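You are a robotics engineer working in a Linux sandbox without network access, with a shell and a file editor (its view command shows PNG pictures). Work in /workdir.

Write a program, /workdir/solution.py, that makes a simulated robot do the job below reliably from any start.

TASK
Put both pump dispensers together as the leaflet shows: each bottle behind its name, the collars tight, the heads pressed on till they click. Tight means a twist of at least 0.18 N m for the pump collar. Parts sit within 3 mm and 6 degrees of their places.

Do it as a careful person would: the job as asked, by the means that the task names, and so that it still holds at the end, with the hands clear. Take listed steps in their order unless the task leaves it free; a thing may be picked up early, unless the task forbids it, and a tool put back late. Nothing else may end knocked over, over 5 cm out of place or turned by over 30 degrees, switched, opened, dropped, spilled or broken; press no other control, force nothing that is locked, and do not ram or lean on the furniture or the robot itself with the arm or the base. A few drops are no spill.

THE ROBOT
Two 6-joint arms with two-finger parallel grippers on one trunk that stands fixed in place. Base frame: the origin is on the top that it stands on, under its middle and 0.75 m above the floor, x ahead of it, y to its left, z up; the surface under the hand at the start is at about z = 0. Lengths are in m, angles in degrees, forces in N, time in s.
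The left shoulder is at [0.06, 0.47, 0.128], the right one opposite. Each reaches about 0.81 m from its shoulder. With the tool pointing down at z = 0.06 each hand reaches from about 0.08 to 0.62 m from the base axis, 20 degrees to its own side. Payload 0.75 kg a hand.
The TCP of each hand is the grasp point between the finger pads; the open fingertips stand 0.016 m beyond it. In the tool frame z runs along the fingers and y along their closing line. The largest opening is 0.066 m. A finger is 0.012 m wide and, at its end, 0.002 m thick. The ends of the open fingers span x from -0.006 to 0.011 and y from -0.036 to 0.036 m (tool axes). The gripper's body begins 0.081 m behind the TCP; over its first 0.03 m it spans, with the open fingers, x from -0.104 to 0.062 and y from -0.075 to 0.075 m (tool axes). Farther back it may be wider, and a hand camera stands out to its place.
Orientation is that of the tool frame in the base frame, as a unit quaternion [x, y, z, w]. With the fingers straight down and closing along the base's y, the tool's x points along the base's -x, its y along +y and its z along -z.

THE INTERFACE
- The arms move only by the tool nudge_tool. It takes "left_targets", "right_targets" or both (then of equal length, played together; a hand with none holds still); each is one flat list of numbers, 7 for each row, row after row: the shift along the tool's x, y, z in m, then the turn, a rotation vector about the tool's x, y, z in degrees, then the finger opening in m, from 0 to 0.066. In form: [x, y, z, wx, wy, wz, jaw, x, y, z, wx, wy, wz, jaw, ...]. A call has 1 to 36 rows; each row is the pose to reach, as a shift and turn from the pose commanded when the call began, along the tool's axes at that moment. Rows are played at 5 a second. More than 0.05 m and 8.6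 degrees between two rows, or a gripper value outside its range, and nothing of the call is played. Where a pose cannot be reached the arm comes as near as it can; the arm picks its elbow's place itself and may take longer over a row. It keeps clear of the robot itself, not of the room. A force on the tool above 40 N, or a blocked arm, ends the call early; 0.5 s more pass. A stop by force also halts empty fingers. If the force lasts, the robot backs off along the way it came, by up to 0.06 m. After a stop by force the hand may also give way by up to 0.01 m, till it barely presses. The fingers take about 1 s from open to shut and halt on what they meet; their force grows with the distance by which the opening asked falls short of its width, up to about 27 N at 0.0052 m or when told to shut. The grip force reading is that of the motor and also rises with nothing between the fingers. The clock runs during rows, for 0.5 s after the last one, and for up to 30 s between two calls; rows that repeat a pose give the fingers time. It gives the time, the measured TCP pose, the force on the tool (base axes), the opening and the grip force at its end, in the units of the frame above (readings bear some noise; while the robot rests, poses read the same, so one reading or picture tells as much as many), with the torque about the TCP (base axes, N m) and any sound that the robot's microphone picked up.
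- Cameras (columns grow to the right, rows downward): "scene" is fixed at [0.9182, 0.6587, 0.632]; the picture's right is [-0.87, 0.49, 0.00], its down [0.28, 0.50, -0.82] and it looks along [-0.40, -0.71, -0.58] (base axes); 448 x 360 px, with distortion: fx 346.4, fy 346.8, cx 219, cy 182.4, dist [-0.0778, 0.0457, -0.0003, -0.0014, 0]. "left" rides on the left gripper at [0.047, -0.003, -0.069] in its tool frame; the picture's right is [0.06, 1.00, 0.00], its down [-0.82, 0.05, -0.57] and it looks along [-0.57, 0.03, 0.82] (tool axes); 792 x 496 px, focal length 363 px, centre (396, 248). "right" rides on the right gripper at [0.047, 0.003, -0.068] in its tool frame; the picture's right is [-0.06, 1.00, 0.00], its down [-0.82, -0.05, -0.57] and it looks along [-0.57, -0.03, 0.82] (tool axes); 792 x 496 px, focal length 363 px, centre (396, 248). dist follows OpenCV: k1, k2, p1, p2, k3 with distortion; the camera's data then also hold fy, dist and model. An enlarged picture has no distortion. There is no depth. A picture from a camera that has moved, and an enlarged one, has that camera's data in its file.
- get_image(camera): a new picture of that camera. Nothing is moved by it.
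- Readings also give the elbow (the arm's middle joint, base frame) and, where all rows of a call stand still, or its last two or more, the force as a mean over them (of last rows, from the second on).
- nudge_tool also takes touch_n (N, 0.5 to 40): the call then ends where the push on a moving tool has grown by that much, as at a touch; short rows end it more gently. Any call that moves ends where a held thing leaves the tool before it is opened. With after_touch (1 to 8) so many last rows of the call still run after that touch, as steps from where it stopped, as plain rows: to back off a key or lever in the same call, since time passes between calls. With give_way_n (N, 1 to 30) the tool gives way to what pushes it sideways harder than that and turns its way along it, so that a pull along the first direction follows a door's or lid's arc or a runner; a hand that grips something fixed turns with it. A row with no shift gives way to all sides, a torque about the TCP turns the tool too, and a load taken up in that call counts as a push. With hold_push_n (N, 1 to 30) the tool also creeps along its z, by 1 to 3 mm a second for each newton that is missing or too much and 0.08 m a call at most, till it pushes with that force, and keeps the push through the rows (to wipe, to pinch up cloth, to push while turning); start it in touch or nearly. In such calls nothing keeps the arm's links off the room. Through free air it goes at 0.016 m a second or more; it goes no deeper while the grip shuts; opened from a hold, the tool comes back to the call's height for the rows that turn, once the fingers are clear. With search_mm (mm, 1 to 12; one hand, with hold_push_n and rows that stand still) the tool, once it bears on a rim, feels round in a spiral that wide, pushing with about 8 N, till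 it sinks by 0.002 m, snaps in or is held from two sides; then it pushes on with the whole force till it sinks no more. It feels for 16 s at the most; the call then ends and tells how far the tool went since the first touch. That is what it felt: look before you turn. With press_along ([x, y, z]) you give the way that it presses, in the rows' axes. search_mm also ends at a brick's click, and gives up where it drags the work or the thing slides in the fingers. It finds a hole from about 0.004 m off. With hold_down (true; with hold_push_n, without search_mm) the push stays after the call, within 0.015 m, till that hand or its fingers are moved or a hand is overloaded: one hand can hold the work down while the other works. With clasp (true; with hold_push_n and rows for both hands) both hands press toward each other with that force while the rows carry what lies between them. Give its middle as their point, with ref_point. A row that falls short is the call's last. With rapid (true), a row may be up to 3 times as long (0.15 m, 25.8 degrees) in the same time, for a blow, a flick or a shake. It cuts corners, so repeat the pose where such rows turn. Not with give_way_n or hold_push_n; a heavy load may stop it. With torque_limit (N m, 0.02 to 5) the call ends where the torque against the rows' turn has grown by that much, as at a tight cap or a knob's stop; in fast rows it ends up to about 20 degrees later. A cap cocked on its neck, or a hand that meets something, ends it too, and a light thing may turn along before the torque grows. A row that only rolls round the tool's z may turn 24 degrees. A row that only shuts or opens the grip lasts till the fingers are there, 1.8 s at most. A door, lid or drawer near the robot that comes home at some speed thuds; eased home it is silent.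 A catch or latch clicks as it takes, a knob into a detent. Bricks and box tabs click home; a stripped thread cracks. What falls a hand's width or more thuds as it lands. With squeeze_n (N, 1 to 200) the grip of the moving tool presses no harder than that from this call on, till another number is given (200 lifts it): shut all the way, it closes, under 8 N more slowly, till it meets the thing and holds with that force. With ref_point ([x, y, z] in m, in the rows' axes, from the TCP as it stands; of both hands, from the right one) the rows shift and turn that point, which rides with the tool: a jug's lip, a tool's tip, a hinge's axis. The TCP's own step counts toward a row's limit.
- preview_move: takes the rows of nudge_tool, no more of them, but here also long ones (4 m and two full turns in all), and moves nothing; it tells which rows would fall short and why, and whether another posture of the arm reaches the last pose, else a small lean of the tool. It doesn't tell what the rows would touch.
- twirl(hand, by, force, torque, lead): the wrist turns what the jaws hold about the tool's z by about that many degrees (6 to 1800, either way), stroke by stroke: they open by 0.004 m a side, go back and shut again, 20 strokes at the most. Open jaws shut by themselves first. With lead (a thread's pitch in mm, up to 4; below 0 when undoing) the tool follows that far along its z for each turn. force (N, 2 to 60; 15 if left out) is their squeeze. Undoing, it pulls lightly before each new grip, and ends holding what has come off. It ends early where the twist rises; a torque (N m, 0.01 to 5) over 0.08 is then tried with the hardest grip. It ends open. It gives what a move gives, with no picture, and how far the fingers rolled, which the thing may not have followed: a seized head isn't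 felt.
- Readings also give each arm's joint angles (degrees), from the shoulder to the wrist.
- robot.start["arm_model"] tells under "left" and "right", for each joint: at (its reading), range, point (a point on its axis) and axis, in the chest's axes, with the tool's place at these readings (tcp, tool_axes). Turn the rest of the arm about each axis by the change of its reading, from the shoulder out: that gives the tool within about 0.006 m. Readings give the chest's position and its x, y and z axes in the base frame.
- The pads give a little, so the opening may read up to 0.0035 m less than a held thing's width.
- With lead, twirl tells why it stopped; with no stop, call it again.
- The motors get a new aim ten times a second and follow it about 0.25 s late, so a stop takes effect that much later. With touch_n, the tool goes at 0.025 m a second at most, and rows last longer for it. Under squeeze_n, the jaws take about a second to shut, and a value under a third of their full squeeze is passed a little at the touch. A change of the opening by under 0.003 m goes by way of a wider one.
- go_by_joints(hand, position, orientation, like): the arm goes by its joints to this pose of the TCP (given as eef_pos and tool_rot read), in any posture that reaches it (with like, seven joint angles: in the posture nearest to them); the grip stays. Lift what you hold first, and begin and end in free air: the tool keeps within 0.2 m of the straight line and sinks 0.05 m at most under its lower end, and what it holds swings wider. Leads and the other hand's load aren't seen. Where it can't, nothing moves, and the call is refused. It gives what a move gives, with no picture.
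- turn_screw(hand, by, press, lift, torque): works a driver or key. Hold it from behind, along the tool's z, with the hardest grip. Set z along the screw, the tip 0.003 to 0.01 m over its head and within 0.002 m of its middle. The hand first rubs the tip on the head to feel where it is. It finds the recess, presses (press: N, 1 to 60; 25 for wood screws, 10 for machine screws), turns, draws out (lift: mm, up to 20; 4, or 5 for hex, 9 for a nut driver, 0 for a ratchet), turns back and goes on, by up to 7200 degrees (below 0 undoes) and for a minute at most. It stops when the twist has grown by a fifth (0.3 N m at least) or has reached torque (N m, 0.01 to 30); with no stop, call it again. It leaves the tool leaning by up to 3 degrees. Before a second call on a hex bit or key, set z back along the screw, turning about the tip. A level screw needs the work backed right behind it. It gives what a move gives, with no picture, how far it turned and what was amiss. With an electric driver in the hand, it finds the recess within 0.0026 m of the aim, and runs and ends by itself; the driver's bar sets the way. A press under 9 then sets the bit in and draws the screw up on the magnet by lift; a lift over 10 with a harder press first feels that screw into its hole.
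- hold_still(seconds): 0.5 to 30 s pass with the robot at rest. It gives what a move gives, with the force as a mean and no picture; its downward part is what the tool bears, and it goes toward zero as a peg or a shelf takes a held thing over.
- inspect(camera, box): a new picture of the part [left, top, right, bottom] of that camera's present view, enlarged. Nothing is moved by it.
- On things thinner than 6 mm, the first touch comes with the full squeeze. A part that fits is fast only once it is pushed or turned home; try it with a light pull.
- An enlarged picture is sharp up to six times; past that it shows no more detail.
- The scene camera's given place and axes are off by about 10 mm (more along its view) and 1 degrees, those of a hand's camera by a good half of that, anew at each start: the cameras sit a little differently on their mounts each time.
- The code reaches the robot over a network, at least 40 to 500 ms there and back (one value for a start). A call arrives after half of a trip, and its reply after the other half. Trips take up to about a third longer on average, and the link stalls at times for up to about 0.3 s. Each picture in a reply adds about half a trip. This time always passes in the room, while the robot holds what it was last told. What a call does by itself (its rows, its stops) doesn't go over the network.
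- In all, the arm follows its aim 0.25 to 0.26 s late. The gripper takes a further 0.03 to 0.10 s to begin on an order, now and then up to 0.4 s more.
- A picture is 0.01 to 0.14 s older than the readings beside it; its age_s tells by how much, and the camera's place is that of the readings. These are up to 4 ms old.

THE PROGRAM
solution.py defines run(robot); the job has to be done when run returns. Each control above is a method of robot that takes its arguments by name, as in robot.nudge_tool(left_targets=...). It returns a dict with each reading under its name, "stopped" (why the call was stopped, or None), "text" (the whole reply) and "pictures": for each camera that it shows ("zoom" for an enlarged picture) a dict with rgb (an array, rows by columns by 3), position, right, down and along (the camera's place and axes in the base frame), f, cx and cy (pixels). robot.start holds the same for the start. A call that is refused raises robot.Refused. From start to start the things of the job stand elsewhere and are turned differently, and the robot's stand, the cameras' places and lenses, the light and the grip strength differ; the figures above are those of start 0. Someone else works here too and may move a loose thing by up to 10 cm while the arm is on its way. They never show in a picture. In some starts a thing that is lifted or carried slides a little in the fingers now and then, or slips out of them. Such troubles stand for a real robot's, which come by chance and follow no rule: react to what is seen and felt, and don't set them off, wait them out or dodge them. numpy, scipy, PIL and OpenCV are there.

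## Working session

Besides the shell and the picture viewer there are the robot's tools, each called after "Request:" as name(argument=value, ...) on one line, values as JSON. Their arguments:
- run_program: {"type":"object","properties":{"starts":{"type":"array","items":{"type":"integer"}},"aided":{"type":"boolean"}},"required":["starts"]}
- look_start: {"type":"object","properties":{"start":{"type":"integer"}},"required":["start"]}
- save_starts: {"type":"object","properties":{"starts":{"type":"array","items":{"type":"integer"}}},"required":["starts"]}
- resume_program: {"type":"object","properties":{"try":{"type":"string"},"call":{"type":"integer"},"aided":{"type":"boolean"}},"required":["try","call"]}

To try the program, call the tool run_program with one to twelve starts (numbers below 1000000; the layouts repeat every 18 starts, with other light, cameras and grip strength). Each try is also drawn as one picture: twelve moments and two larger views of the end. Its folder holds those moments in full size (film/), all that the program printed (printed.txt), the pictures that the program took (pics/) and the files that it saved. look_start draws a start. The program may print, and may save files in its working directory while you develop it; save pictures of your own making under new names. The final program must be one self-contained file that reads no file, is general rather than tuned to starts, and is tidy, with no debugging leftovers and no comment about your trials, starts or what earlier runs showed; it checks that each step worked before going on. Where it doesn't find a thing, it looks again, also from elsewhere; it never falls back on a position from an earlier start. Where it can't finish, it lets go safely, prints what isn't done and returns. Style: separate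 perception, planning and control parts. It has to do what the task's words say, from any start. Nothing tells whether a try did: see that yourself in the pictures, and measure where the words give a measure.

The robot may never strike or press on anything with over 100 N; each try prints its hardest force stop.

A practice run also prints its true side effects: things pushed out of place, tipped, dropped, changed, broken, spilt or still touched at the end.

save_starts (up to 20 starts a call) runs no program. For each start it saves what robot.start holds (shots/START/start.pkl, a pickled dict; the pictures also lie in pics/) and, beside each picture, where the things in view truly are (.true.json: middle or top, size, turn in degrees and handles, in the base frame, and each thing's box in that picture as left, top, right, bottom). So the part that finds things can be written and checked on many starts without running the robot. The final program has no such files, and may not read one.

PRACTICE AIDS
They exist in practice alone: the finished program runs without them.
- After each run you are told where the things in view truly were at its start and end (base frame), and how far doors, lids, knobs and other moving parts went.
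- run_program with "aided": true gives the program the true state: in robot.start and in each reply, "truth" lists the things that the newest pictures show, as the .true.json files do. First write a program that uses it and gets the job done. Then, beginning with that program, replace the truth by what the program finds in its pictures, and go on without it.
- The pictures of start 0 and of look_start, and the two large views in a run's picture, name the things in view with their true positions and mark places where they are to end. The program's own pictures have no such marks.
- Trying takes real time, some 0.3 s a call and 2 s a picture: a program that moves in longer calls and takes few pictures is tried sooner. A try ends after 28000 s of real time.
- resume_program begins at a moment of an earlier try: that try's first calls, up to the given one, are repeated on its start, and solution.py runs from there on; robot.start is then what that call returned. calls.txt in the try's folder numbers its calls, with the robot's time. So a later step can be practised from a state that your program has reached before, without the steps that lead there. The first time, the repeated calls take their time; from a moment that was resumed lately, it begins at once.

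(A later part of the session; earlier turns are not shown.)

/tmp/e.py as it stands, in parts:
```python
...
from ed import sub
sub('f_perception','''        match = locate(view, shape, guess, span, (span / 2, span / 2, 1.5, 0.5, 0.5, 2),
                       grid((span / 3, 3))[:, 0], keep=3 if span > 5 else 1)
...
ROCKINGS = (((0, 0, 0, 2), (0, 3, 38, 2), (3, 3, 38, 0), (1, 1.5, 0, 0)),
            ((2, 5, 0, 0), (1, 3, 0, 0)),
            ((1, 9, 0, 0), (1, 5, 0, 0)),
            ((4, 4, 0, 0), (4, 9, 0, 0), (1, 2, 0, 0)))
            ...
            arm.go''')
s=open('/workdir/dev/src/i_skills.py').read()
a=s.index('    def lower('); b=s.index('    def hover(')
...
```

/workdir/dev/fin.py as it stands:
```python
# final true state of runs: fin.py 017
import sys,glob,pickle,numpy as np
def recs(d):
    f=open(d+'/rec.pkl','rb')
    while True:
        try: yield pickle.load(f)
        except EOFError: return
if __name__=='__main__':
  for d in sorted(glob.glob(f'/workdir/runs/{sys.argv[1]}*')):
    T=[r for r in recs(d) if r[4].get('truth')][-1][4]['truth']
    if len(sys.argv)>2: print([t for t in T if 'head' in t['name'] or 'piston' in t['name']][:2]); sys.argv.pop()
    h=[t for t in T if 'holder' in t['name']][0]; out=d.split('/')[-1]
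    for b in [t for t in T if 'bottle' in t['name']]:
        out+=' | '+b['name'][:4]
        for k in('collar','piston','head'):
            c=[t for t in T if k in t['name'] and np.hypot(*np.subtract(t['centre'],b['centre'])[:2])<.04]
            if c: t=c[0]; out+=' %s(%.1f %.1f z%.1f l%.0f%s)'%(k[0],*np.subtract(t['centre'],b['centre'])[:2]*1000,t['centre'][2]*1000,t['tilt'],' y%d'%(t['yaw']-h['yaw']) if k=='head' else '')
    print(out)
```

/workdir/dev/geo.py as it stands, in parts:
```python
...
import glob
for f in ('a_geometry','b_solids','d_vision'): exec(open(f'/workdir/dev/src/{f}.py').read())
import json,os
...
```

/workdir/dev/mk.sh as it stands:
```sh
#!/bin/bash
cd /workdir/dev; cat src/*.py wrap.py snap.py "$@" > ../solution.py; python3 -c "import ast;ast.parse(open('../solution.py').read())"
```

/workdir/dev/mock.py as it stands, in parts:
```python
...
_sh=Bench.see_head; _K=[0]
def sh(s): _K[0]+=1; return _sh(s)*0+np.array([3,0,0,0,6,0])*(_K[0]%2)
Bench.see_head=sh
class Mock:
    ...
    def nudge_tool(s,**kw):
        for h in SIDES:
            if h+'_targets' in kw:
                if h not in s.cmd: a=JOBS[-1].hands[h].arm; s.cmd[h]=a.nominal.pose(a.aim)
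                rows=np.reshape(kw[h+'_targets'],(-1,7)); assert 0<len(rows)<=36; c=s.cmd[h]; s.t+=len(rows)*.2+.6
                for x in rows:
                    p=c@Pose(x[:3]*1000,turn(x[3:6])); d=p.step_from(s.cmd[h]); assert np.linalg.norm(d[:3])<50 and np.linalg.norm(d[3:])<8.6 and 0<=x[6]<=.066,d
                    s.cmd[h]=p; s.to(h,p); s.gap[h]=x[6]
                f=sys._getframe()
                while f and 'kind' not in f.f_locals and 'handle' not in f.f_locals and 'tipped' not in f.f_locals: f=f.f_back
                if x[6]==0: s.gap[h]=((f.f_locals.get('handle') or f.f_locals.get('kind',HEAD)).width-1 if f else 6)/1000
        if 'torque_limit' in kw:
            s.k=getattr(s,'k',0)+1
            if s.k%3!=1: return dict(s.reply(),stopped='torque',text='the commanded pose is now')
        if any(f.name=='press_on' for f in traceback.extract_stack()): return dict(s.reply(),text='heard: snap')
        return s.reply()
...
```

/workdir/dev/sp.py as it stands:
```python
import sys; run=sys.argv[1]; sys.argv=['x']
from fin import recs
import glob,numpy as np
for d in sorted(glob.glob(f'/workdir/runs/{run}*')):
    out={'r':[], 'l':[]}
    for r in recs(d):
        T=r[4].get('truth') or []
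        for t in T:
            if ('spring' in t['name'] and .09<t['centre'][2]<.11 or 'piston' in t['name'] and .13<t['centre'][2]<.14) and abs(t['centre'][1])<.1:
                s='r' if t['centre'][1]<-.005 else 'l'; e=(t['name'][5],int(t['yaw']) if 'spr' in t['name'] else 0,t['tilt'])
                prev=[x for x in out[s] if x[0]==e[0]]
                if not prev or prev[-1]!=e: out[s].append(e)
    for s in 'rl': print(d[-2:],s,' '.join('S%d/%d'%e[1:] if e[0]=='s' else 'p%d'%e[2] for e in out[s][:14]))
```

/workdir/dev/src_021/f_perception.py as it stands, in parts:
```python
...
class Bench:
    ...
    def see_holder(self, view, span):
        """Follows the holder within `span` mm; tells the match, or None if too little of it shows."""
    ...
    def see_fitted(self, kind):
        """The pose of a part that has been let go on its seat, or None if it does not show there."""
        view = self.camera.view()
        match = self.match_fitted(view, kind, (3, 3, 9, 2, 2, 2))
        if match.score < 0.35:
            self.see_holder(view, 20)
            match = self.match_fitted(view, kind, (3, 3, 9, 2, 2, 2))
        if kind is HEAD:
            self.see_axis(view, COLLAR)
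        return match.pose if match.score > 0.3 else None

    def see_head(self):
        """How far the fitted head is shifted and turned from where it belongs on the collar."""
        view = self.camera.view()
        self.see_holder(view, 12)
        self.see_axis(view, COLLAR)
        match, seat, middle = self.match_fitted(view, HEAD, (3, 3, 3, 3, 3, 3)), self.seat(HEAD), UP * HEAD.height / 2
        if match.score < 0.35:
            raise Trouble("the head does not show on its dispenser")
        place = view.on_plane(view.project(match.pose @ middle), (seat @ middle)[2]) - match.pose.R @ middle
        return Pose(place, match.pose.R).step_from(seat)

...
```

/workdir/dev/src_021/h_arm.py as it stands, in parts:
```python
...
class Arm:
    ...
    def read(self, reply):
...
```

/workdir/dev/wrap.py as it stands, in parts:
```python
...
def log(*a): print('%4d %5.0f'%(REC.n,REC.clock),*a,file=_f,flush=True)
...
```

```bash
cd /workdir/dev; cat > ed.py <<'E'
def sub(f,a,b):
    f=f if f.startswith('/') else '/workdir/dev/'+(f if '.' in f else f'src/{f}.py')
    s=open(f).read(); assert s.count(a)==1,(f,s.count(a),a); open(f,'w').write(s.replace(a,b))
E
python3 /tmp/e.py; python3 - <<'E'
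from ed import sub
sub('f_perception','self.see_holder(view, 12)','self.see_holder(view, 20)')
sub('mock.py',"*(_K[0]%2)","*(_K[0]%2)*(_K[0]<10)")
sub('mock.py',"and 'tipped' not in f.f_locals","and f.f_code.co_name!='take_fitted_head'")
E
./mk.sh z_spy.py; X=600 timeout 550 python3 mock.py 0 | tail -3; grep -c Traceback /tmp/mock/log.txt; grep TROUBLE /tmp/mock/log.txt | grep -v torque | head; grep -c see_head /tmp/mock/log.txt
```

```text
 487   639 straighten_heads END [] 3.0s
 487   639 cpu 19.222058148

0
 460   605 TROUBLE the head is not in the fingers
 479   629 TROUBLE the head is not in the fingers
4
```

```bash
cd /workdir/dev; sed -i "s/f.f_code.co_name!='take_fitted_head'/f.f_code.co_name not in('take_fitted_head','rock')/" mock.py; X=600 timeout 550 python3 mock.py 0 | tail -3; grep -c Traceback /tmp/mock/log.txt; grep TROUBLE /tmp/mock/log.txt | grep -v torque | head; grep -c see_head /tmp/mock/log.txt
```

```text
 561   732 straighten_heads END [] 6.3s
 561   732 cpu 22.939083829

0
12
```

Request:
run_program(starts=[54,55,56,57,58,59,60,61,62,63,64,65], aided=true)

```text
start 54: the program ran to its end; ended at 1147 s after 682 calls; force stops 0; side effects: none; picture: runs/022_start54/film.png
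truly, at the start (base frame, m): dispenser holder middle [0.451, 0.005, 0.019], turned 75.0 degrees; soap bottle middle [0.45, -0.352, 0.06], turned 92.0 degrees; neck seal middle [0.437, -0.252, 0.013], turned -88.0 degrees; pump barrel middle [0.535, -0.349, 0.062], turned -88.0 degrees; valve ball middle [0.507, -0.25, 0.027], turned -88.0 degrees; pump spring middle [0.582, -0.247, 0.021], turned -88.0 degrees; pump piston middle [0.605, -0.347, 0.03], turned -88.0 degrees; hand rub bottle middle [0.415, 0.294, 0.06], turned 96.0 degrees; neck seal middle [0.416, 0.194, 0.013], turned -84.0 degrees; pump barrel middle [0.499, 0.304, 0.062], turned -84.0 degrees; valve ball middle [0.485, 0.202, 0.027], turned -84.0 degrees; pump spring middle [0.56, 0.21, 0.021], turned -84.0 degrees; pump piston middle [0.569, 0.312, 0.03], turned -84.0 degrees; pump collar middle [0.664, -0.245, 0.022], turned -88.0 degrees; pump head middle [0.679, -0.344, 0.019], turned 92.0 degrees; pump collar middle [0.641, 0.219, 0.022], turned -84.0 degrees
truly, at the end (base frame, m): dispenser holder middle [0.453, -0.013, 0.019], turned 90.0 degrees; soap bottle middle [0.453, -0.059, 0.064], turned 90.0 degrees; pump piston middle [0.453, -0.06, 0.139], turned -8.0 degrees; hand rub bottle middle [0.453, 0.034, 0.064], turned 90.0 degrees; pump piston middle [0.453, 0.033, 0.139], turned -47.0 degrees; pump collar middle [0.453, -0.059, 0.119], turned -70.0 degrees; pump head middle [0.468, -0.06, 0.163], turned 90.0 degrees; pump collar middle [0.453, 0.034, 0.119], turned -123.0 degrees; pump head middle [0.468, 0.032, 0.163], turned 90.0 degrees; hand rub pump board middle [0.524, 0.256, 0.042], turned 96.0 degrees; soap pump board middle [0.554, -0.298, 0.042], turned 92.0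 degrees; napkin middle [0.383, -0.464, 0.02], its own corners [[0.359, -0.443, 0.001], [0.495, -0.436, 0.02], [0.465, -0.482, 0.064], [0.242, -0.484, 0.006]], 21% lying open; checked towel middle [0.346, 0.5, 0.023], its own corners [[0.341, 0.494, 0.001], [0.275, 0.428, 0.006], [0.381, 0.494, 0.03], [0.477, 0.477, 0.001]], 20% lying open; dispenser leaflet middle [0.214, 0.009, 0.133], turned 97.0 degrees

start 55: the program ran to its end; ended at 1300 s after 729 calls; force stops 0; side effects: none; picture: runs/022_start55/film.png
truly, at the start (base frame, m): dispenser holder middle [0.43, 0.028, 0.019], turned 115.0 degrees; soap bottle middle [0.435, -0.316, 0.06], turned 86.0 degrees; neck seal middle [0.432, -0.216, 0.013], turned -94.0 degrees; pump barrel middle [0.52, -0.322, 0.062], turned -94.0 degrees; valve ball middle [0.502, -0.221, 0.027], turned -94.0 degrees; pump spring middle [0.577, -0.226, 0.021], turned -94.0 degrees; pump piston middle [0.59, -0.327, 0.03], turned -94.0 degrees; hand rub bottle middle [0.447, 0.366, 0.06], turned 92.0 degrees; neck seal middle [0.44, 0.266, 0.013], turned -88.0 degrees; pump barrel middle [0.532, 0.369, 0.062], turned -88.0 degrees; pump spring middle [0.585, 0.27, 0.021], turned -88.0 degrees; pump piston middle [0.602, 0.371, 0.03], turned -88.0 degrees; pump collar middle [0.659, -0.232, 0.022], turned -94.0 degrees; pump head middle [0.663, -0.332, 0.019], turned 86.0 degrees; pump collar middle [0.667, 0.273, 0.022], turned -88.0 degrees; pump head middle [0.676, 0.373, 0.019], turned 92.0 degrees
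truly, at the end (base frame, m): dispenser holder middle [0.437, 0.01, 0.019], turned 100.0 degrees; soap bottle middle [0.446, -0.036, 0.064], turned 100.0 degrees; pump piston middle [0.445, -0.036, 0.139], turned -71.0 degrees; hand rub bottle middle [0.43, 0.054, 0.064], turned 100.0 degrees; pump piston middle [0.431, 0.054, 0.139], turned -155.0 degrees; pump collar middle [0.446, -0.036, 0.119], turned -71.0 degrees; pump head middle [0.461, -0.033, 0.163], turned 100.0 degrees; pump collar middle [0.43, 0.054, 0.119], turned -121.0 degrees; pump head middle [0.446, 0.057, 0.163], turned 99.0 degrees; soap pump board middle [0.543, -0.274, 0.042], turned 86.0 degrees; hand rub pump board middle [0.554, 0.319, 0.042], turned 92.0 degrees; napkin middle [0.383, -0.464, 0.02], its own corners [[0.359, -0.443, 0.001], [0.495, -0.436, 0.02], [0.465, -0.482, 0.064], [0.242, -0.484, 0.006]], 21% lying open; checked towel middle [0.346, 0.5, 0.023], its own corners [[0.341, 0.494, 0.001], [0.275, 0.428, 0.006], [0.381, 0.494, 0.03], [0.477, 0.477, 0.001]], 20% lying open; dispenser leaflet middle [0.189, -0.069, 0.133], turned 83.0 degrees

start 56: the program ran to its end; ended at 1736 s after 935 calls; force stops 0; side effects: none; picture: runs/022_start56/film.png
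truly, at the start (base frame, m): dispenser holder middle [0.558, -0.02, 0.019], turned 123.0 degrees; soap bottle middle [0.452, -0.347, 0.06], turned 100.0 degrees; neck seal middle [0.425, -0.25, 0.013], turned -80.0 degrees; pump barrel middle [0.536, -0.332, 0.062], turned -80.0 degrees; valve ball middle [0.494, -0.238, 0.027], turned -80.0 degrees; pump spring middle [0.568, -0.225, 0.021], turned -80.0 degrees; pump piston middle [0.605, -0.32, 0.03], turned -80.0 degrees; hand rub bottle middle [0.442, 0.315, 0.06], turned 93.0 degrees; neck seal middle [0.438, 0.215, 0.013], turned -87.0 degrees; pump barrel middle [0.527, 0.32, 0.062], turned -87.0 degrees; pump spring middle [0.583, 0.223, 0.021], turned -87.0 degrees; pump piston middle [0.597, 0.324, 0.03], turned -87.0 degrees; pump collar middle [0.649, -0.211, 0.022], turned -80.0 degrees; pump head middle [0.678, -0.307, 0.019], turned 100.0 degrees; pump collar middle [0.665, 0.228, 0.022], turned -87.0 degrees; pump head middle [0.671, 0.328, 0.019], turned 93.0 degrees
truly, at the end (base frame, m): dispenser holder middle [0.533, -0.021, 0.019], turned 110.0 degrees; soap bottle middle [0.549, -0.064, 0.064], turned 110.0 degrees; pump piston middle [0.55, -0.063, 0.139], turned -61.0 degrees; hand rub bottle middle [0.517, 0.022, 0.064], turned 111.0 degrees; pump piston middle [0.518, 0.023, 0.139], turned -93.0 degrees; pump collar middle [0.549, -0.064, 0.119], turned -61.0 degrees; pump head middle [0.567, -0.056, 0.161], turned 111.0 degrees; pump collar middle [0.517, 0.022, 0.119], turned -110.0 degrees; pump head middle [0.531, 0.03, 0.163], turned 113.0 degrees; soap pump board middle [0.547, -0.28, 0.042], turned 100.0 degrees; hand rub pump board middle [0.55, 0.271, 0.042], turned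 93.0 degrees; napkin middle [0.383, -0.464, 0.02], its own corners [[0.359, -0.443, 0.001], [0.495, -0.436, 0.02], [0.465, -0.482, 0.064], [0.242, -0.484, 0.006]], 21% lying open; checked towel middle [0.346, 0.5, 0.023], its own corners [[0.341, 0.494, 0.001], [0.275, 0.428, 0.006], [0.381, 0.494, 0.03], [0.477, 0.477, 0.001]], 20% lying open; dispenser leaflet middle [0.199, -0.015, 0.133], turned 93.0 degrees
Not done: setting the right head straight.

start 57: the program ran to its end; ended at 1197 s after 703 calls; force stops 0; side effects: none; picture: runs/022_start57/film.png
truly, at the start (base frame, m): dispenser holder middle [0.619, -0.003, 0.019], turned 108.0 degrees; soap bottle middle [0.447, -0.327, 0.06], turned 88.0 degrees; neck seal middle [0.441, -0.227, 0.013], turned -92.0 degrees; pump barrel middle [0.532, -0.33, 0.062], turned -92.0 degrees; valve ball middle [0.511, -0.229, 0.027], turned -92.0 degrees; pump spring middle [0.586, -0.232, 0.021], turned -92.0 degrees; pump piston middle [0.602, -0.333, 0.03], turned -92.0 degrees; hand rub bottle middle [0.447, 0.368, 0.06], turned 89.0 degrees; neck seal middle [0.436, 0.268, 0.013], turned -91.0 degrees; pump barrel middle [0.532, 0.367, 0.062], turned -91.0 degrees; valve ball middle [0.506, 0.267, 0.027], turned -91.0 degrees; pump spring middle [0.581, 0.266, 0.021], turned -91.0 degrees; pump piston middle [0.602, 0.366, 0.03], turned -91.0 degrees; pump collar middle [0.668, -0.235, 0.022], turned -92.0 degrees; pump head middle [0.676, -0.336, 0.019], turned 88.0 degrees; pump collar middle [0.663, 0.265, 0.022], turned -91.0 degrees
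truly, at the end (base frame, m): dispenser holder middle [0.592, -0.003, 0.019], turned 96.0 degrees; soap bottle middle [0.597, -0.049, 0.064], turned 94.0 degrees; pump piston middle [0.597, -0.049, 0.139], turned -70.0 degrees; hand rub bottle middle [0.588, 0.042, 0.064], turned 96.0 degrees; pump piston middle [0.588, 0.043, 0.139], turned 172.0 degrees; pump collar middle [0.597, -0.049, 0.119], turned -76.0 degrees; pump head middle [0.614, -0.046, 0.162], turned 96.0 degrees; pump collar middle [0.588, 0.042, 0.119], turned -125.0 degrees; pump head middle [0.604, 0.045, 0.163], turned 94.0 degrees; hand rub pump board middle [0.551, 0.316, 0.042], turned 89.0 degrees; soap pump board middle [0.554, -0.281, 0.042], turned 88.0 degrees; napkin middle [0.383, -0.464, 0.02], its own corners [[0.359, -0.443, 0.001], [0.495, -0.436, 0.02], [0.465, -0.482, 0.064], [0.242, -0.484, 0.006]], 21% lying open; checked towel middle [0.346, 0.5, 0.023], its own corners [[0.341, 0.494, 0.001], [0.275, 0.428, 0.006], [0.381, 0.494, 0.03], [0.477, 0.477, 0.001]], 20% lying open; dispenser leaflet middle [0.205, 0.051, 0.133], turned 98.0 degrees

start 58: the program ran to its end; ended at 376 s after 247 calls; force stops 0; side effects: pumps bottle1 is still touched; picture: runs/022_start58/film.png
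truly, at the start (base frame, m): dispenser holder middle [0.532, 0.038, 0.019], turned 88.0 degrees; soap bottle middle [0.439, -0.333, 0.06], turned 92.0 degrees; neck seal middle [0.426, -0.234, 0.013], turned -88.0 degrees; pump barrel middle [0.524, -0.331, 0.062], turned -88.0 degrees; pump spring middle [0.571, -0.229, 0.021], turned -88.0 degrees; pump piston middle [0.594, -0.328, 0.03], turned -88.0 degrees; hand rub bottle middle [0.422, 0.336, 0.06], turned 89.0 degrees; neck seal middle [0.409, 0.236, 0.013], turned -91.0 degrees; pump barrel middle [0.507, 0.333, 0.062], turned -91.0 degrees; pump spring middle [0.554, 0.232, 0.021], turned -91.0 degrees; pump piston middle [0.577, 0.332, 0.03], turned -91.0 degrees; pump collar middle [0.653, -0.227, 0.022], turned -88.0 degrees; pump head middle [0.668, -0.326, 0.019], turned 92.0 degrees; pump collar middle [0.636, 0.23, 0.022], turned -91.0 degrees; pump head middle [0.651, 0.33, 0.019], turned 89.0 degrees; dispenser leaflet middle [0.218, -0.043, 0.133], turned 98.0 degrees
truly, at the end (base frame, m): dispenser holder middle [0.49, 0.023, 0.019], turned 91.0 degrees; soap bottle middle [0.491, -0.023, 0.064], turned 91.0 degrees; neck seal middle [0.49, -0.022, 0.115], turned -92.0 degrees; pump barrel middle [0.49, -0.022, 0.076], turned -61.0 degrees; valve ball middle [0.496, -0.232, 0.027], turned -88.0 degrees; pump spring middle [0.571, -0.229, 0.021], turned -88.0 degrees; pump piston middle [0.594, -0.328, 0.03], turned -88.0 degrees; hand rub bottle middle [0.444, 0.124, 0.186], turned 115.0 degrees; neck seal middle [0.572, -0.115, 0.013], turned -23.0 degrees; pump barrel middle [0.568, -0.111, 0.016], turned -145.0 degrees; pump spring middle [0.554, 0.232, 0.021], turned -91.0 degrees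; pump piston middle [0.577, 0.332, 0.03], turned -91.0 degrees; pump collar middle [0.653, -0.227, 0.022], turned -88.0 degrees; pump head middle [0.668, -0.326, 0.019], turned 92.0 degrees; pump collar middle [0.636, 0.23, 0.022], turned -91.0 degrees; pump head middle [0.651, 0.33, 0.019], turned 89.0 degrees
Gave up: the holder has moved.
Gave up: the left arm does not reach that far.
Gave up: the left arm does not reach that far.
Not done: fitting the right ball, fitting the right spring, fitting the right piston, fitting the right collar, fitting the right head, tightening the right collar, setting the right head straight, fitting the left barrel, fitting the left ball, fitting the left spring, fitting the left piston, fitting the left collar, fitting the left head, tightening the left collar, setting the left head straight.

start 59: the program ran to its end; ended at 1642 s after 928 calls; force stops 0; side effects: none; picture: runs/022_start59/film.png
truly, at the start (base frame, m): dispenser holder middle [0.445, -0.021, 0.019], turned 128.0 degrees; soap bottle middle [0.446, -0.34, 0.06], turned 91.0 degrees; neck seal middle [0.433, -0.24, 0.013], turned -89.0 degrees; pump barrel middle [0.531, -0.338, 0.062], turned -89.0 degrees; valve ball middle [0.503, -0.238, 0.027], turned -89.0 degrees; pump spring middle [0.578, -0.237, 0.021], turned -89.0 degrees; pump piston middle [0.6, -0.336, 0.03], turned -89.0 degrees; hand rub bottle middle [0.432, 0.285, 0.06], turned 105.0 degrees; neck seal middle [0.449, 0.186, 0.013], turned -75.0 degrees; pump barrel middle [0.514, 0.308, 0.062], turned -75.0 degrees; valve ball middle [0.516, 0.205, 0.027], turned -75.0 degrees; pump spring middle [0.589, 0.224, 0.021], turned -75.0 degrees; pump piston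 middle [0.582, 0.326, 0.03], turned -75.0 degrees; pump collar middle [0.66, -0.235, 0.022], turned -89.0 degrees; pump head middle [0.674, -0.334, 0.019], turned 91.0 degrees; pump collar middle [0.668, 0.246, 0.022], turned -75.0 degrees
truly, at the end (base frame, m): dispenser holder middle [0.456, -0.01, 0.019], turned 115.0 degrees; soap bottle middle [0.475, -0.052, 0.064], turned 115.0 degrees; pump piston middle [0.476, -0.05, 0.139], turned 7.0 degrees; hand rub bottle middle [0.437, 0.032, 0.064], turned 115.0 degrees; pump piston middle [0.437, 0.032, 0.139], turned -83.0 degrees; pump collar middle [0.475, -0.052, 0.119], turned -55.0 degrees; pump head middle [0.492, -0.041, 0.161], turned 115.0 degrees; pump collar middle [0.437, 0.032, 0.119], turned -90.0 degrees; pump head middle [0.45, 0.039, 0.164], turned 115.0 degrees; soap pump board middle [0.549, -0.287, 0.042], turned 91.0 degrees; hand rub pump board middle [0.545, 0.266, 0.042], turned 105.0 degrees; napkin middle [0.383, -0.464, 0.02], its own corners [[0.359, -0.443, 0.001], [0.495, -0.436, 0.02], [0.465, -0.482, 0.064], [0.242, -0.484, 0.006]], 21% lying open; checked towel middle [0.346, 0.5, 0.023], its own corners [[0.341, 0.494, 0.001], [0.275, 0.428, 0.006], [0.381, 0.494, 0.03], [0.477, 0.477, 0.001]], 20% lying open; dispenser leaflet middle [0.198, 0.014, 0.133], turned 101.0 degrees
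Not done: setting the right head straight.

start 60: the program ran to its end; ended at 1193 s after 715 calls; force stops 0; side effects: none; picture: runs/022_start60/film.png
truly, at the start (base frame, m): dispenser holder middle [0.432, 0.022, 0.019], turned 120.0 degrees; soap bottle middle [0.455, -0.352, 0.06], turned 91.0 degrees; neck seal middle [0.444, -0.252, 0.013], turned -89.0 degrees; pump barrel middle [0.54, -0.351, 0.062], turned -89.0 degrees; pump spring middle [0.589, -0.25, 0.021], turned -89.0 degrees; pump piston middle [0.61, -0.35, 0.03], turned -89.0 degrees; hand rub bottle middle [0.442, 0.326, 0.06], turned 89.0 degrees; neck seal middle [0.431, 0.226, 0.013], turned -91.0 degrees; pump barrel middle [0.527, 0.325, 0.062], turned -91.0 degrees; pump spring middle [0.576, 0.224, 0.021], turned -91.0 degrees; pump piston middle [0.597, 0.324, 0.03], turned -91.0 degrees; pump collar middle [0.671, -0.249, 0.022], turned -89.0 degrees; pump head middle [0.684, -0.349, 0.019], turned 91.0 degrees; pump collar middle [0.658, 0.223, 0.022], turned -91.0 degrees; pump head middle [0.671, 0.323, 0.019], turned 89.0 degrees; dispenser leaflet middle [0.194, 0.016, 0.133], turned 100.0 degrees
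truly, at the end (base frame, m): dispenser holder middle [0.413, -0.047, 0.019], turned 113.0 degrees; soap bottle middle [0.43, -0.089, 0.064], turned 113.0 degrees; pump piston middle [0.43, -0.089, 0.139], turned 10.0 degrees; hand rub bottle middle [0.395, -0.005, 0.064], turned 112.0 degrees; pump piston middle [0.396, -0.005, 0.139], turned -91.0 degrees; pump collar middle [0.43, -0.089, 0.119], turned -48.0 degrees; pump head middle [0.443, -0.083, 0.164], turned 112.0 degrees; pump collar middle [0.395, -0.005, 0.119], turned -115.0 degrees; pump head middle [0.411, 0.001, 0.163], turned 113.0 degrees; hand rub pump board middle [0.547, 0.275, 0.042], turned 89.0 degrees; soap pump board middle [0.559, -0.301, 0.042], turned 91.0 degrees; napkin middle [0.383, -0.464, 0.02], its own corners [[0.359, -0.443, 0.001], [0.495, -0.436, 0.02], [0.465, -0.482, 0.064], [0.242, -0.484, 0.006]], 21% lying open; checked towel middle [0.346, 0.5, 0.023], its own corners [[0.341, 0.494, 0.001], [0.275, 0.428, 0.006], [0.381, 0.494, 0.03], [0.477, 0.477, 0.001]], 20% lying open; dispenser leaflet middle [0.194, 0.016, 0.133], turned 100.0 degrees

start 61: the program ran to its end; ended at 1226 s after 640 calls; force stops 0; side effects: none; picture: runs/022_start61/film.png
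truly, at the start (base frame, m): dispenser holder middle [0.493, 0.004, 0.019], turned 77.0 degrees; soap bottle middle [0.442, -0.321, 0.06], turned 89.0 degrees; neck seal middle [0.433, -0.221, 0.013], turned -91.0 degrees; pump barrel middle [0.527, -0.322, 0.062], turned -91.0 degrees; valve ball middle [0.503, -0.222, 0.027], turned -91.0 degrees; pump spring middle [0.578, -0.223, 0.021], turned -91.0 degrees; pump piston middle [0.597, -0.323, 0.03], turned -91.0 degrees; hand rub bottle middle [0.465, 0.375, 0.06], turned 90.0 degrees; neck seal middle [0.456, 0.275, 0.013], turned -90.0 degrees; pump barrel middle [0.55, 0.375, 0.062], turned -90.0 degrees; pump spring middle [0.601, 0.276, 0.021], turned -90.0 degrees; pump piston middle [0.62, 0.376, 0.03], turned -90.0 degrees; pump collar middle [0.66, -0.224, 0.022], turned -91.0 degrees; pump head middle [0.67, -0.324, 0.019], turned 89.0 degrees; pump collar middle [0.683, 0.276, 0.022], turned -90.0 degrees; pump head middle [0.694, 0.376, 0.019], turned 90.0 degrees
truly, at the end (base frame, m): dispenser holder middle [0.465, 0.0, 0.019], turned 89.0 degrees; soap bottle middle [0.464, -0.046, 0.064], turned 88.0 degrees; pump piston middle [0.464, -0.045, 0.139], turned -76.0 degrees; hand rub bottle middle [0.464, 0.046, 0.064], turned 89.0 degrees; pump piston middle [0.465, 0.046, 0.139], turned -172.0 degrees; pump collar middle [0.464, -0.046, 0.119], turned -85.0 degrees; pump head middle [0.479, -0.045, 0.163], turned 88.0 degrees; pump collar middle [0.464, 0.046, 0.119], turned -132.0 degrees; pump head middle [0.48, 0.045, 0.163], turned 89.0 degrees; soap pump board middle [0.547, -0.272, 0.042], turned 89.0 degrees; hand rub pump board middle [0.57, 0.326, 0.042], turned 90.0 degrees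; napkin middle [0.383, -0.464, 0.02], its own corners [[0.359, -0.443, 0.001], [0.495, -0.436, 0.02], [0.465, -0.482, 0.064], [0.242, -0.484, 0.006]], 21% lying open; checked towel middle [0.346, 0.5, 0.023], its own corners [[0.341, 0.494, 0.001], [0.275, 0.428, 0.006], [0.381, 0.494, 0.03], [0.477, 0.477, 0.001]], 20% lying open; dispenser leaflet middle [0.207, -0.021, 0.133], turned 78.0 degrees

start 62: the program ran to its end; ended at 1218 s after 672 calls; force stops 0; side effects: none; picture: runs/022_start62/film.png
truly, at the start (base frame, m): dispenser holder middle [0.502, 0.001, 0.019], turned 84.0 degrees; soap bottle middle [0.452, -0.32, 0.06], turned 90.0 degrees; neck seal middle [0.442, -0.22, 0.013], turned -90.0 degrees; pump barrel middle [0.537, -0.321, 0.062], turned -90.0 degrees; valve ball middle [0.512, -0.22, 0.027], turned -90.0 degrees; pump spring middle [0.587, -0.221, 0.021], turned -90.0 degrees; pump piston middle [0.607, -0.321, 0.03], turned -90.0 degrees; hand rub bottle middle [0.427, 0.304, 0.06], turned 83.0 degrees; neck seal middle [0.405, 0.206, 0.013], turned -97.0 degrees; pump barrel middle [0.511, 0.294, 0.062], turned -97.0 degrees; valve ball middle [0.474, 0.198, 0.027], turned -97.0 degrees; pump spring middle [0.549, 0.188, 0.021], turned -97.0 degrees; pump piston middle [0.581, 0.285, 0.03], turned -97.0 degrees; pump collar middle [0.669, -0.221, 0.022], turned -90.0 degrees; pump head middle [0.681, -0.321, 0.019], turned 90.0 degrees; pump collar middle [0.63, 0.179, 0.022], turned -97.0 degrees
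truly, at the end (base frame, m): dispenser holder middle [0.48, -0.002, 0.019], turned 90.0 degrees; soap bottle middle [0.48, -0.047, 0.064], turned 90.0 degrees; pump piston middle [0.48, -0.047, 0.139], turned -65.0 degrees; hand rub bottle middle [0.48, 0.044, 0.064], turned 90.0 degrees; pump piston middle [0.481, 0.044, 0.139], turned -29.0 degrees; pump collar middle [0.48, -0.047, 0.119], turned -73.0 degrees; pump head middle [0.495, -0.046, 0.163], turned 90.0 degrees; pump collar middle [0.48, 0.044, 0.119], turned -125.0 degrees; pump head middle [0.496, 0.044, 0.163], turned 89.0 degrees; hand rub pump board middle [0.525, 0.242, 0.042], turned 83.0 degrees; soap pump board middle [0.557, -0.271, 0.042], turned 90.0 degrees; napkin middle [0.383, -0.464, 0.02], its own corners [[0.359, -0.443, 0.001], [0.495, -0.436, 0.02], [0.465, -0.482, 0.064], [0.242, -0.484, 0.006]], 21% lying open; checked towel middle [0.346, 0.5, 0.023], its own corners [[0.341, 0.494, 0.001], [0.275, 0.428, 0.006], [0.38, 0.494, 0.03], [0.477, 0.478, 0.001]], 20% lying open; dispenser leaflet middle [0.217, 0.01, 0.133], turned 86.0 degrees

start 63: the program ran to its end; ended at 1248 s after 708 calls; force stops 0; side effects: none; picture: runs/022_start63/film.png
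truly, at the start (base frame, m): dispenser holder middle [0.427, -0.011, 0.019], turned 64.0 degrees; soap bottle middle [0.458, -0.34, 0.06], turned 94.0 degrees; neck seal middle [0.442, -0.24, 0.013], turned -86.0 degrees; pump barrel middle [0.543, -0.334, 0.062], turned -86.0 degrees; valve ball middle [0.512, -0.236, 0.027], turned -86.0 degrees; pump spring middle [0.586, -0.231, 0.021], turned -86.0 degrees; pump piston middle [0.613, -0.33, 0.03], turned -86.0 degrees; hand rub bottle middle [0.443, 0.291, 0.06], turned 99.0 degrees; neck seal middle [0.45, 0.191, 0.013], turned -81.0 degrees; pump barrel middle [0.527, 0.305, 0.062], turned -80.0 degrees; valve ball middle [0.519, 0.202, 0.027], turned -81.0 degrees; pump spring middle [0.593, 0.215, 0.021], turned -81.0 degrees; pump piston middle [0.596, 0.317, 0.03], turned -81.0 degrees; pump collar middle [0.668, -0.226, 0.022], turned -86.0 degrees; pump head middle [0.686, -0.325, 0.019], turned 94.0 degrees; pump collar middle [0.674, 0.228, 0.022], turned -81.0 degrees
truly, at the end (base frame, m): dispenser holder middle [0.44, 0.004, 0.019], turned 82.0 degrees; soap bottle middle [0.434, -0.043, 0.064], turned 82.0 degrees; pump piston middle [0.434, -0.041, 0.139], turned -4.0 degrees; hand rub bottle middle [0.447, 0.049, 0.064], turned 82.0 degrees; pump piston middle [0.447, 0.048, 0.139], turned -125.0 degrees; pump collar middle [0.434, -0.043, 0.119], turned -68.0 degrees; pump head middle [0.45, -0.042, 0.163], turned 82.0 degrees; pump collar middle [0.447, 0.049, 0.119], turned -119.0 degrees; pump head middle [0.464, 0.045, 0.162], turned 83.0 degrees; soap pump board middle [0.56, -0.283, 0.042], turned 94.0 degrees; hand rub pump board middle [0.555, 0.259, 0.042], turned 100.0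 degrees; napkin middle [0.383, -0.464, 0.02], its own corners [[0.359, -0.443, 0.001], [0.495, -0.436, 0.02], [0.465, -0.482, 0.064], [0.242, -0.484, 0.006]], 21% lying open; checked towel middle [0.346, 0.5, 0.023], its own corners [[0.341, 0.494, 0.001], [0.275, 0.428, 0.006], [0.381, 0.494, 0.03], [0.477, 0.477, 0.001]], 20% lying open; dispenser leaflet middle [0.189, -0.07, 0.133], turned 93.0 degrees

start 64: the program ran to its end; ended at 1612 s after 818 calls; force stops 0; side effects: none; picture: runs/022_start64/film.png
truly, at the start (base frame, m): dispenser holder middle [0.506, -0.009, 0.019], turned 76.0 degrees; soap bottle middle [0.436, -0.311, 0.06], turned 88.0 degrees; neck seal middle [0.431, -0.21, 0.013], turned -92.0 degrees; pump barrel middle [0.521, -0.314, 0.062], turned -92.0 degrees; valve ball middle [0.501, -0.213, 0.027], turned -92.0 degrees; pump spring middle [0.576, -0.216, 0.021], turned -92.0 degrees; pump piston middle [0.591, -0.317, 0.03], turned -92.0 degrees; hand rub bottle middle [0.437, 0.296, 0.06], turned 98.0 degrees; neck seal middle [0.441, 0.195, 0.013], turned -82.0 degrees; pump barrel middle [0.522, 0.307, 0.062], turned -82.0 degrees; valve ball middle [0.511, 0.205, 0.027], turned -82.0 degrees; pump spring middle [0.585, 0.215, 0.021], turned -82.0 degrees; pump piston middle [0.591, 0.317, 0.03], turned -82.0 degrees; pump collar middle [0.657, -0.22, 0.022], turned -92.0 degrees; pump head middle [0.665, -0.32, 0.019], turned 88.0 degrees; pump collar middle [0.666, 0.226, 0.022], turned -82.0 degrees
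truly, at the end (base frame, m): dispenser holder middle [0.479, -0.006, 0.019], turned 89.0 degrees; soap bottle middle [0.478, -0.053, 0.064], turned 89.0 degrees; pump piston middle [0.479, -0.052, 0.139], turned -72.0 degrees; hand rub bottle middle [0.478, 0.039, 0.064], turned 90.0 degrees; pump piston middle [0.48, 0.039, 0.139], turned -30.0 degrees; pump collar middle [0.478, -0.053, 0.119], turned -71.0 degrees; pump head middle [0.496, -0.05, 0.162], turned 90.0 degrees; pump collar middle [0.478, 0.039, 0.119], turned -110.0 degrees; pump head middle [0.496, 0.04, 0.162], turned 92.0 degrees; soap pump board middle [0.543, -0.265, 0.042], turned 88.0 degrees; hand rub pump board middle [0.548, 0.261, 0.042], turned 98.0 degrees; napkin middle [0.383, -0.464, 0.02], its own corners [[0.359, -0.443, 0.001], [0.495, -0.436, 0.02], [0.465, -0.482, 0.064], [0.242, -0.484, 0.006]], 21% lying open; checked towel middle [0.346, 0.5, 0.023], its own corners [[0.341, 0.494, 0.001], [0.275, 0.428, 0.006], [0.381, 0.494, 0.03], [0.477, 0.477, 0.001]], 20% lying open; dispenser leaflet middle [0.208, -0.05, 0.133], turned 77.0 degrees

start 65: the program ran to its end; ended at 1634 s after 1018 calls; force stops 0; side effects: none; picture: runs/022_start65/film.png
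truly, at the start (base frame, m): dispenser holder middle [0.522, -0.065, 0.019], turned 88.0 degrees; soap bottle middle [0.449, -0.347, 0.06], turned 90.0 degrees; neck seal middle [0.439, -0.247, 0.013], turned -90.0 degrees; pump barrel middle [0.534, -0.347, 0.062], turned -90.0 degrees; valve ball middle [0.509, -0.247, 0.027], turned -90.0 degrees; pump spring middle [0.584, -0.247, 0.021], turned -90.0 degrees; pump piston middle [0.604, -0.347, 0.03], turned -90.0 degrees; hand rub bottle middle [0.417, 0.293, 0.06], turned 90.0 degrees; neck seal middle [0.407, 0.193, 0.013], turned -90.0 degrees; pump barrel middle [0.502, 0.293, 0.062], turned -90.0 degrees; valve ball middle [0.477, 0.193, 0.027], turned -90.0 degrees; pump spring middle [0.552, 0.193, 0.021], turned -90.0 degrees; pump piston middle [0.572, 0.293, 0.03], turned -90.0 degrees; pump collar middle [0.666, -0.247, 0.022], turned -90.0 degrees; pump head middle [0.678, -0.347, 0.019], turned 90.0 degrees; pump collar middle [0.634, 0.193, 0.022], turned -90.0 degrees
truly, at the end (base frame, m): dispenser holder middle [0.553, -0.041, 0.019], turned 94.0 degrees; soap bottle middle [0.556, -0.087, 0.064], turned 94.0 degrees; pump piston middle [0.558, -0.087, 0.139], turned -10.0 degrees; hand rub bottle middle [0.549, 0.005, 0.064], turned 94.0 degrees; pump piston middle [0.55, 0.005, 0.139], turned -98.0 degrees; pump collar middle [0.556, -0.087, 0.119], turned -64.0 degrees; pump head middle [0.576, -0.085, 0.161], turned 96.0 degrees; pump collar middle [0.549, 0.005, 0.119], turned -118.0 degrees; pump head middle [0.567, 0.007, 0.162], turned 95.0 degrees; hand rub pump board middle [0.522, 0.243, 0.042], turned 90.0 degrees; soap pump board middle [0.554, -0.297, 0.042], turned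 90.0 degrees; napkin middle [0.383, -0.464, 0.02], its own corners [[0.359, -0.443, 0.001], [0.495, -0.436, 0.02], [0.465, -0.482, 0.064], [0.242, -0.484, 0.006]], 21% lying open; checked towel middle [0.346, 0.5, 0.023], its own corners [[0.341, 0.494, 0.001], [0.275, 0.428, 0.006], [0.381, 0.494, 0.03], [0.477, 0.477, 0.001]], 20% lying open; dispenser leaflet middle [0.194, -0.074, 0.133], turned 81.0 degrees
Not done: setting the right head straight.
```

```bash
cd /workdir/runs; grep -n "TROUBLE\|>>" 022_start58/log.txt | cut -c1-170 | head -20; n=$(grep -n "plan_grip left barrel" 022_start58/log.txt | head -1 | cut -d: -f1); sed -n "$n,+32p" 022_start58/log.txt | cut -c1-175
```

```text
114: 201   299 TROUBLE the barrel does not go in
115: 202   301    >> ['heard: thud'] None
121: 210   313 TROUBLE the barrel does not sit in its place
129: 227   338 TROUBLE the left arm does not reach that far
130: 227   338 TROUBLE the left arm does not reach that far
134: 231   344 TROUBLE the left arm does not reach that far
138: 235   351 TROUBLE the holder has moved
139: 235   351 TROUBLE the left arm does not reach that far
147: 248   376 TROUBLE the left arm does not reach that far
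 179   263 plan_grip left barrel tilt 22 swerve 0 
 181   265 locate see_part barrel [503.2 333.3 z7.0 y-2.3 l0.5] sc 0.67 n 191 TRUE(507 333 z8..115 y-181 l0) 
 183   267 locate see_part barrel [503.7 332.8 z7.1 y-2.3 l1.1] sc 0.66 n 199 TRUE(507 333 z8..115 y-181 l0) 
 184   268 settle reach_for 1  [-0.09 -0.33 -0.44  0.13 -0.1  -0.04]
 188   276 see_held held barrel [437.4 123.2 z140.1 y-31.1 l0.8] sc 0.67 n 176 TRUE(443 121 z139..247 y-208 l1) at [ 3.48 -0.03 12.68] gap 30.2 
 188   276 locate see_holder holder (451.3 1.8 0.5 y-0.3 l0.3) sc 0.58 n 452 TRUE(458 2 z0..38 y1 l0) 
 188   276 match_fitted guide seal [451.7 47.6 z110.8 y-0.3 l1.0] sc 0.79 n 203 TRUE(458 47 z110..120 y-149 l0) 
 190   279 see_held held barrel [451.6 48.4 z124.6 y-30.5 l0.3] sc 0.68 n 177 TRUE(459 47 z123..231 y-208 l1) at [ 3.51 -0.02 12.66] gap 30.2 
 190   279 locate see_holder holder (451.5 0.0 -1.6 y0.1 l0.6) sc 0.71 n 319 TRUE(458 2 z0..38 y1 l0) 
 190   279 match_fitted guide seal [452.3 46.8 z108.5 y0.1 l0.7] sc 0.51 n 38 TRUE(458 47 z110..120 y-149 l0) 
 192   281 see_held held barrel [453.0 45.9 z76.3 y-30.2 l0.3] sc 0.66 n 176 TRUE(460 45 z75..183 y-207 l2) at [ 3.53 -0.01 12.58] gap 30.2 
 192   281 locate see_holder holder (451.1 0.1 -0.0 y-0.1 l0.7) sc 0.60 n 295 TRUE(458 2 z0..38 y1 l0) 
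 192   281 match_fitted guide seal [451.4 47.2 z110.9 y-0.1 l0.9] sc 0.77 n 80 TRUE(458 47 z110..120 y-149 l0) 
 196   285 settle line_up 4  [-0.38  0.55  0.5   0.16  0.19  0.06]
 197   287 lower 45 None [-1.78  1.92 -0.95  0.45  0.41  0.03] 
 199   293    push [-0.  -0.  -1.5] miss [-1.16  2.63 -9.28  0.9   1.03  0.21] lag6 0.30 F [ 7.8 -7.1  5.6] T [ 0.07 -0.01 -0.12] gap 25.4
 200   297    push [-0.  -0.  -1.5] miss [-0.88  3.06 -9.22  1.05  0.89  0.4 ] lag6 0.60 F [ 7.9 -8.7  5.3] T [ 0.05 -0.03 -0.14] gap 25.4
 201   299 TROUBLE the barrel does not go in
 202   301    >> ['heard: thud'] None
 206   307 match_fitted done barrel [448.8 47.8 z12.6 y-0.1 l2.3] sc 0.45 n 88 TRUE(458 -44 z22..129 y-151 l0) 
 208   310 match_fitted done barrel [447.7 48.0 z10.1 y-0.1 l0.8] sc 0.36 n 88 TRUE(458 -44 z22..129 y-151 l0) 
 210   313 match_fitted done barrel [451.5 45.2 z14.5 y-0.1 l4.1] sc 0.28 n 162 TRUE(458 -44 z22..129 y-151 l0) 
 210   313 locate see_holder holder (448.6 -0.5 -0.6 y4.9 l1.4) sc 0.42 n 277 TRUE(458 2 z0..38 y1 l0) 0.5s
 210   313 match_fitted done barrel [442.4 48.3 z12.2 y4.9 l0.7] sc 0.43 n 79 TRUE(458 -44 z22..129 y-151 l0) 
 210   313 TROUBLE the barrel does not sit in its place
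 213   319 plan_grip left barrel tilt 22 swerve -30 
 215   323 locate see_part barrel [447.8 49.4 z12.1 y4.9 l0.7] sc 0.43 n 125 TRUE(458 -44 z22..129 y-151 l0) 
 217   324 locate see_part barrel [447.6 47.8 z9.9 y4.8 l0.8] sc 0.45 n 109 TRUE(458 -44 z22..129 y-151 l0) 
 223   331 settle reach_for 6  [ 0.02  0.81 -0.14  0.5  -0.44 -0.14]
 227   338 see_held held barrel [443.1 110.7 z132.3 y34.5 l19.2] sc 0.35 n 163 TRUE(458 -44 z22..129 y-151 l0) at [ 7.04  0.   13.3 ] gap 31.7 
 227   338 locate see_holder holder (451.1 2.4 0.9 y0.2 l0.4) sc 0.34 n 374 TRUE(458 2 z0..38 y1 l0) 
 227   338 match_fitted guide seal [451.5 50.4 z111.4 y0.2 l0.4] sc 0.13 n 120 TRUE(457 -44 z110..120 y-181 l0) 
 227   338 TROUBLE the left arm does not reach that far
```

```bash
cd /workdir/dev; cat > hd.py <<'E'
import sys,glob,re,numpy as np
for d in sorted(glob.glob(f'/workdir/runs/{sys.argv[1]}_*')):
    o={'right':'','left':''}; pr=[]
    for l in open(d+'/log.txt'):
        m=re.search(r'see_head (\w+) \[(.*?)\] c(\S.*?|) s(\S.*?|) p(\S.*?|) h',l)
        if m:
            v=np.array(m[2].split(),float); L=lambda t:(re.findall(r'l(\d+)\)',t) or '-')[0]
            o[m[1]]+=' %.1f:s%sp%s'%(np.hypot(*v[3:5])*np.sign(v[4]),L(m[4]),L(m[5]))
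        m=re.search(r'settle prop_spring (\d+).*\[(.*)\]',l)
        if m: pr.append('n%s %.1f %.1f'%(m[1],*np.array(m[2].split(),float)[:2]))
    for s,p in zip(o,pr+['']*2): print(d.split('start')[1],s[0],p,'|',o[s])
E
python3 hd.py 022; python3 sp.py 022 | cut -c1-50
```

```text
54 r n4 -2.8 -0.3 |  0.4:s2p2
54 l n4 -1.4 0.7 |  -2.3:s2p3
55 r n4 -0.3 -0.1 |  7.0:s-p8 0.3:s-p1
55 l n3 0.4 -0.1 |  -0.5:s-p0 -0.5:s-p0
56 r n1 0.4 -0.1 |  7.4:s-p7 6.9:s-p7 6.4:s-p7 6.5:s-p8 5.9:s-p7 7.1:s-p8 6.9:s-p7 6.7:s-p9 6.2:s-p7 5.6:s-p7 7.7:s-p9 7.7:s-p7
56 l n4 -0.5 0.6 |  -3.8:s-p3 -2.2:s-p3 -2.3:s-p3 -2.1:s-p3 -2.1:s-p3 -2.4:s-p3 -2.3:s-p3 -2.5:s-p3 -2.6:s-p3 -2.6:s-p3 -2.6:s-p3 -2.7:s-p3
57 r n4 0.4 0.6 |  1.9:s-p3 1.9:s-p3 2.0:s-p3
57 l n4 0.1 0.6 |  -5.2:s-p4 1.6:s-p3 2.0:s-p3
58 r  | 
58 l  | 
59 r n4 0.6 0.5 |  6.9:s-p7 5.9:s-p7 5.4:s-p7 4.9:s-p7 6.0:s-p7 5.9:s-p7 5.9:s-p7 6.1:s-p7 5.2:s-p6 6.1:s-p7 6.5:s-p7 5.5:s-p8
59 l n2 0.4 0.1 |  -4.4:s-p3 -3.0:s-p3 -3.0:s-p3 -3.0:s-p3 -3.2:s-p3 -2.7:s-p3 -2.6:s-p3 -2.7:s-p3 -2.7:s-p3 -2.7:s-p3 -2.8:s-p3 -2.6:s-p3
60 r n2 0.2 -0.1 |  -3.5:s-p4 -2.6:s-p4
60 l n1 -0.1 -0.4 |  4.4:s-p8 0.7:s-p3
61 r n2 0.0 0.3 |  -2.0:s-p3
61 l n4 2.1 -0.3 |  -1.0:s-p3
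62 r n1 0.4 0.2 |  2.6:s-p3
62 l n4 0.1 -0.4 |  0.2:s-p1
63 r n2 0.2 0.2 |  -3.1:s3p3 -1.7:s3p3 -1.8:s3p3
63 l n1 0.2 0.1 |  6.2:s3p8 6.3:s3p8 2.5:s3p4
64 r n3 -0.2 0.1 |  3.5:s-p4 3.5:s-p4 5.0:s-p5 4.8:s-p5 5.5:s-p5 4.0:s-p5 4.5:s-p5 3.7:s-p6
64 l n1 0.1 -0.1 |  1.4:s-p2 1.5:s-p2 1.6:s-p2 1.6:s-p2 1.7:s-p2 1.7:s-p2 1.8:s-p2 1.8:s-p2
65 r n4 -0.4 0.9 |  5.7:s3p6 5.5:s3p5 5.3:s3p6 6.5:s3p5 6.3:s3p5 4.9:s3p5 5.2:s3p5 6.2:s3p6 6.6:s3p5 5.7:s3p5 5.0:s3p6 6.4:s3p6
65 l n3 -0.4 -0.2 |  4.0:s3p4 3.3:s3p4 3.6:s3p4 4.3:s3p4 2.9:s3p4 2.9:s3p4 2.8:s3p4 2.9:s3p4 3.0:s3p4 3.1:s3p4 3.0:s3p4 3.1:s3p4
54 r S-65/3 p3 S-64/3 S-66/3 S-64/3 S-65/3 S-66/3 
54 l S-103/3 p3 p2 p3 p2 p3
55 r S-69/4 S-70/4 p4 S-68/3 p3 S-69/3 S-68/3 S-69
55 l S-121/2 p1 p0 p2 p1 p2 p1 p2 p1 p0
56 r S-65/1 p1 p2 p3 p8 p7 p8 p7 p3 p7 p8 p4 p8 p0
56 l S-114/3 S-115/3 p3 S-116/2 p2 S-115/3 p3 S-11
57 r S-58/2 S-59/2 p9 p8 S-58/1 p1 S-59/1 S-57/2 p
57 l S-120/3 S-122/3 p3 p4 p3 p1 p2 p3 p4 p2 p3 p2
58 r 
58 l 
59 r S-62/4 S-61/4 S-61/3 p3 S-60/3 S-61/3 S-62/3 
59 l S-119/1 S-118/1 p1 S-117/1 S-117/3 p3 S-118/3
60 r S-66/3 p3 S-66/2 p2 S-68/3 p3 S-68/4 p4 p5 S-
60 l S-118/3 p3 S-121/3 S-123/3 S-122/3 S-121/3 S-
61 r S-73/4 S-73/3 p3 S-75/3 S-74/3 S-75/3 S-72/3 
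61 l S-99/1 p1 S-101/3 p3 S-102/3 S-101/3 S-100/3 
62 r S-66/3 p3 S-65/3 S-64/3 S-63/3 p4 p3 p2 p3
62 l S-114/4 S-115/4 p4 S-115/3 p0 S-116/2 p1 S-11
63 r S-70/2 p2 S-65/1 p1 S-67/2 S-66/2 p2 S-67/2 S
63 l S-105/2 S-105/1 p1 S-105/2 p2 S-106/2 S-109/3
64 r S-62/3 p3 S-64/3 S-63/3 S-63/4 p4 S-62/4 S-61
64 l S-104/4 S-105/4 p4 S-104/3 p3 S-105/3 S-104/3
65 r S-54/3 S-52/3 p3 S-50/3 S-52/3 S-53/3 S-55/3 
65 l S-122/4 p4 S-123/2 p2 S-124/2 S-123/1 p1 S-12
```

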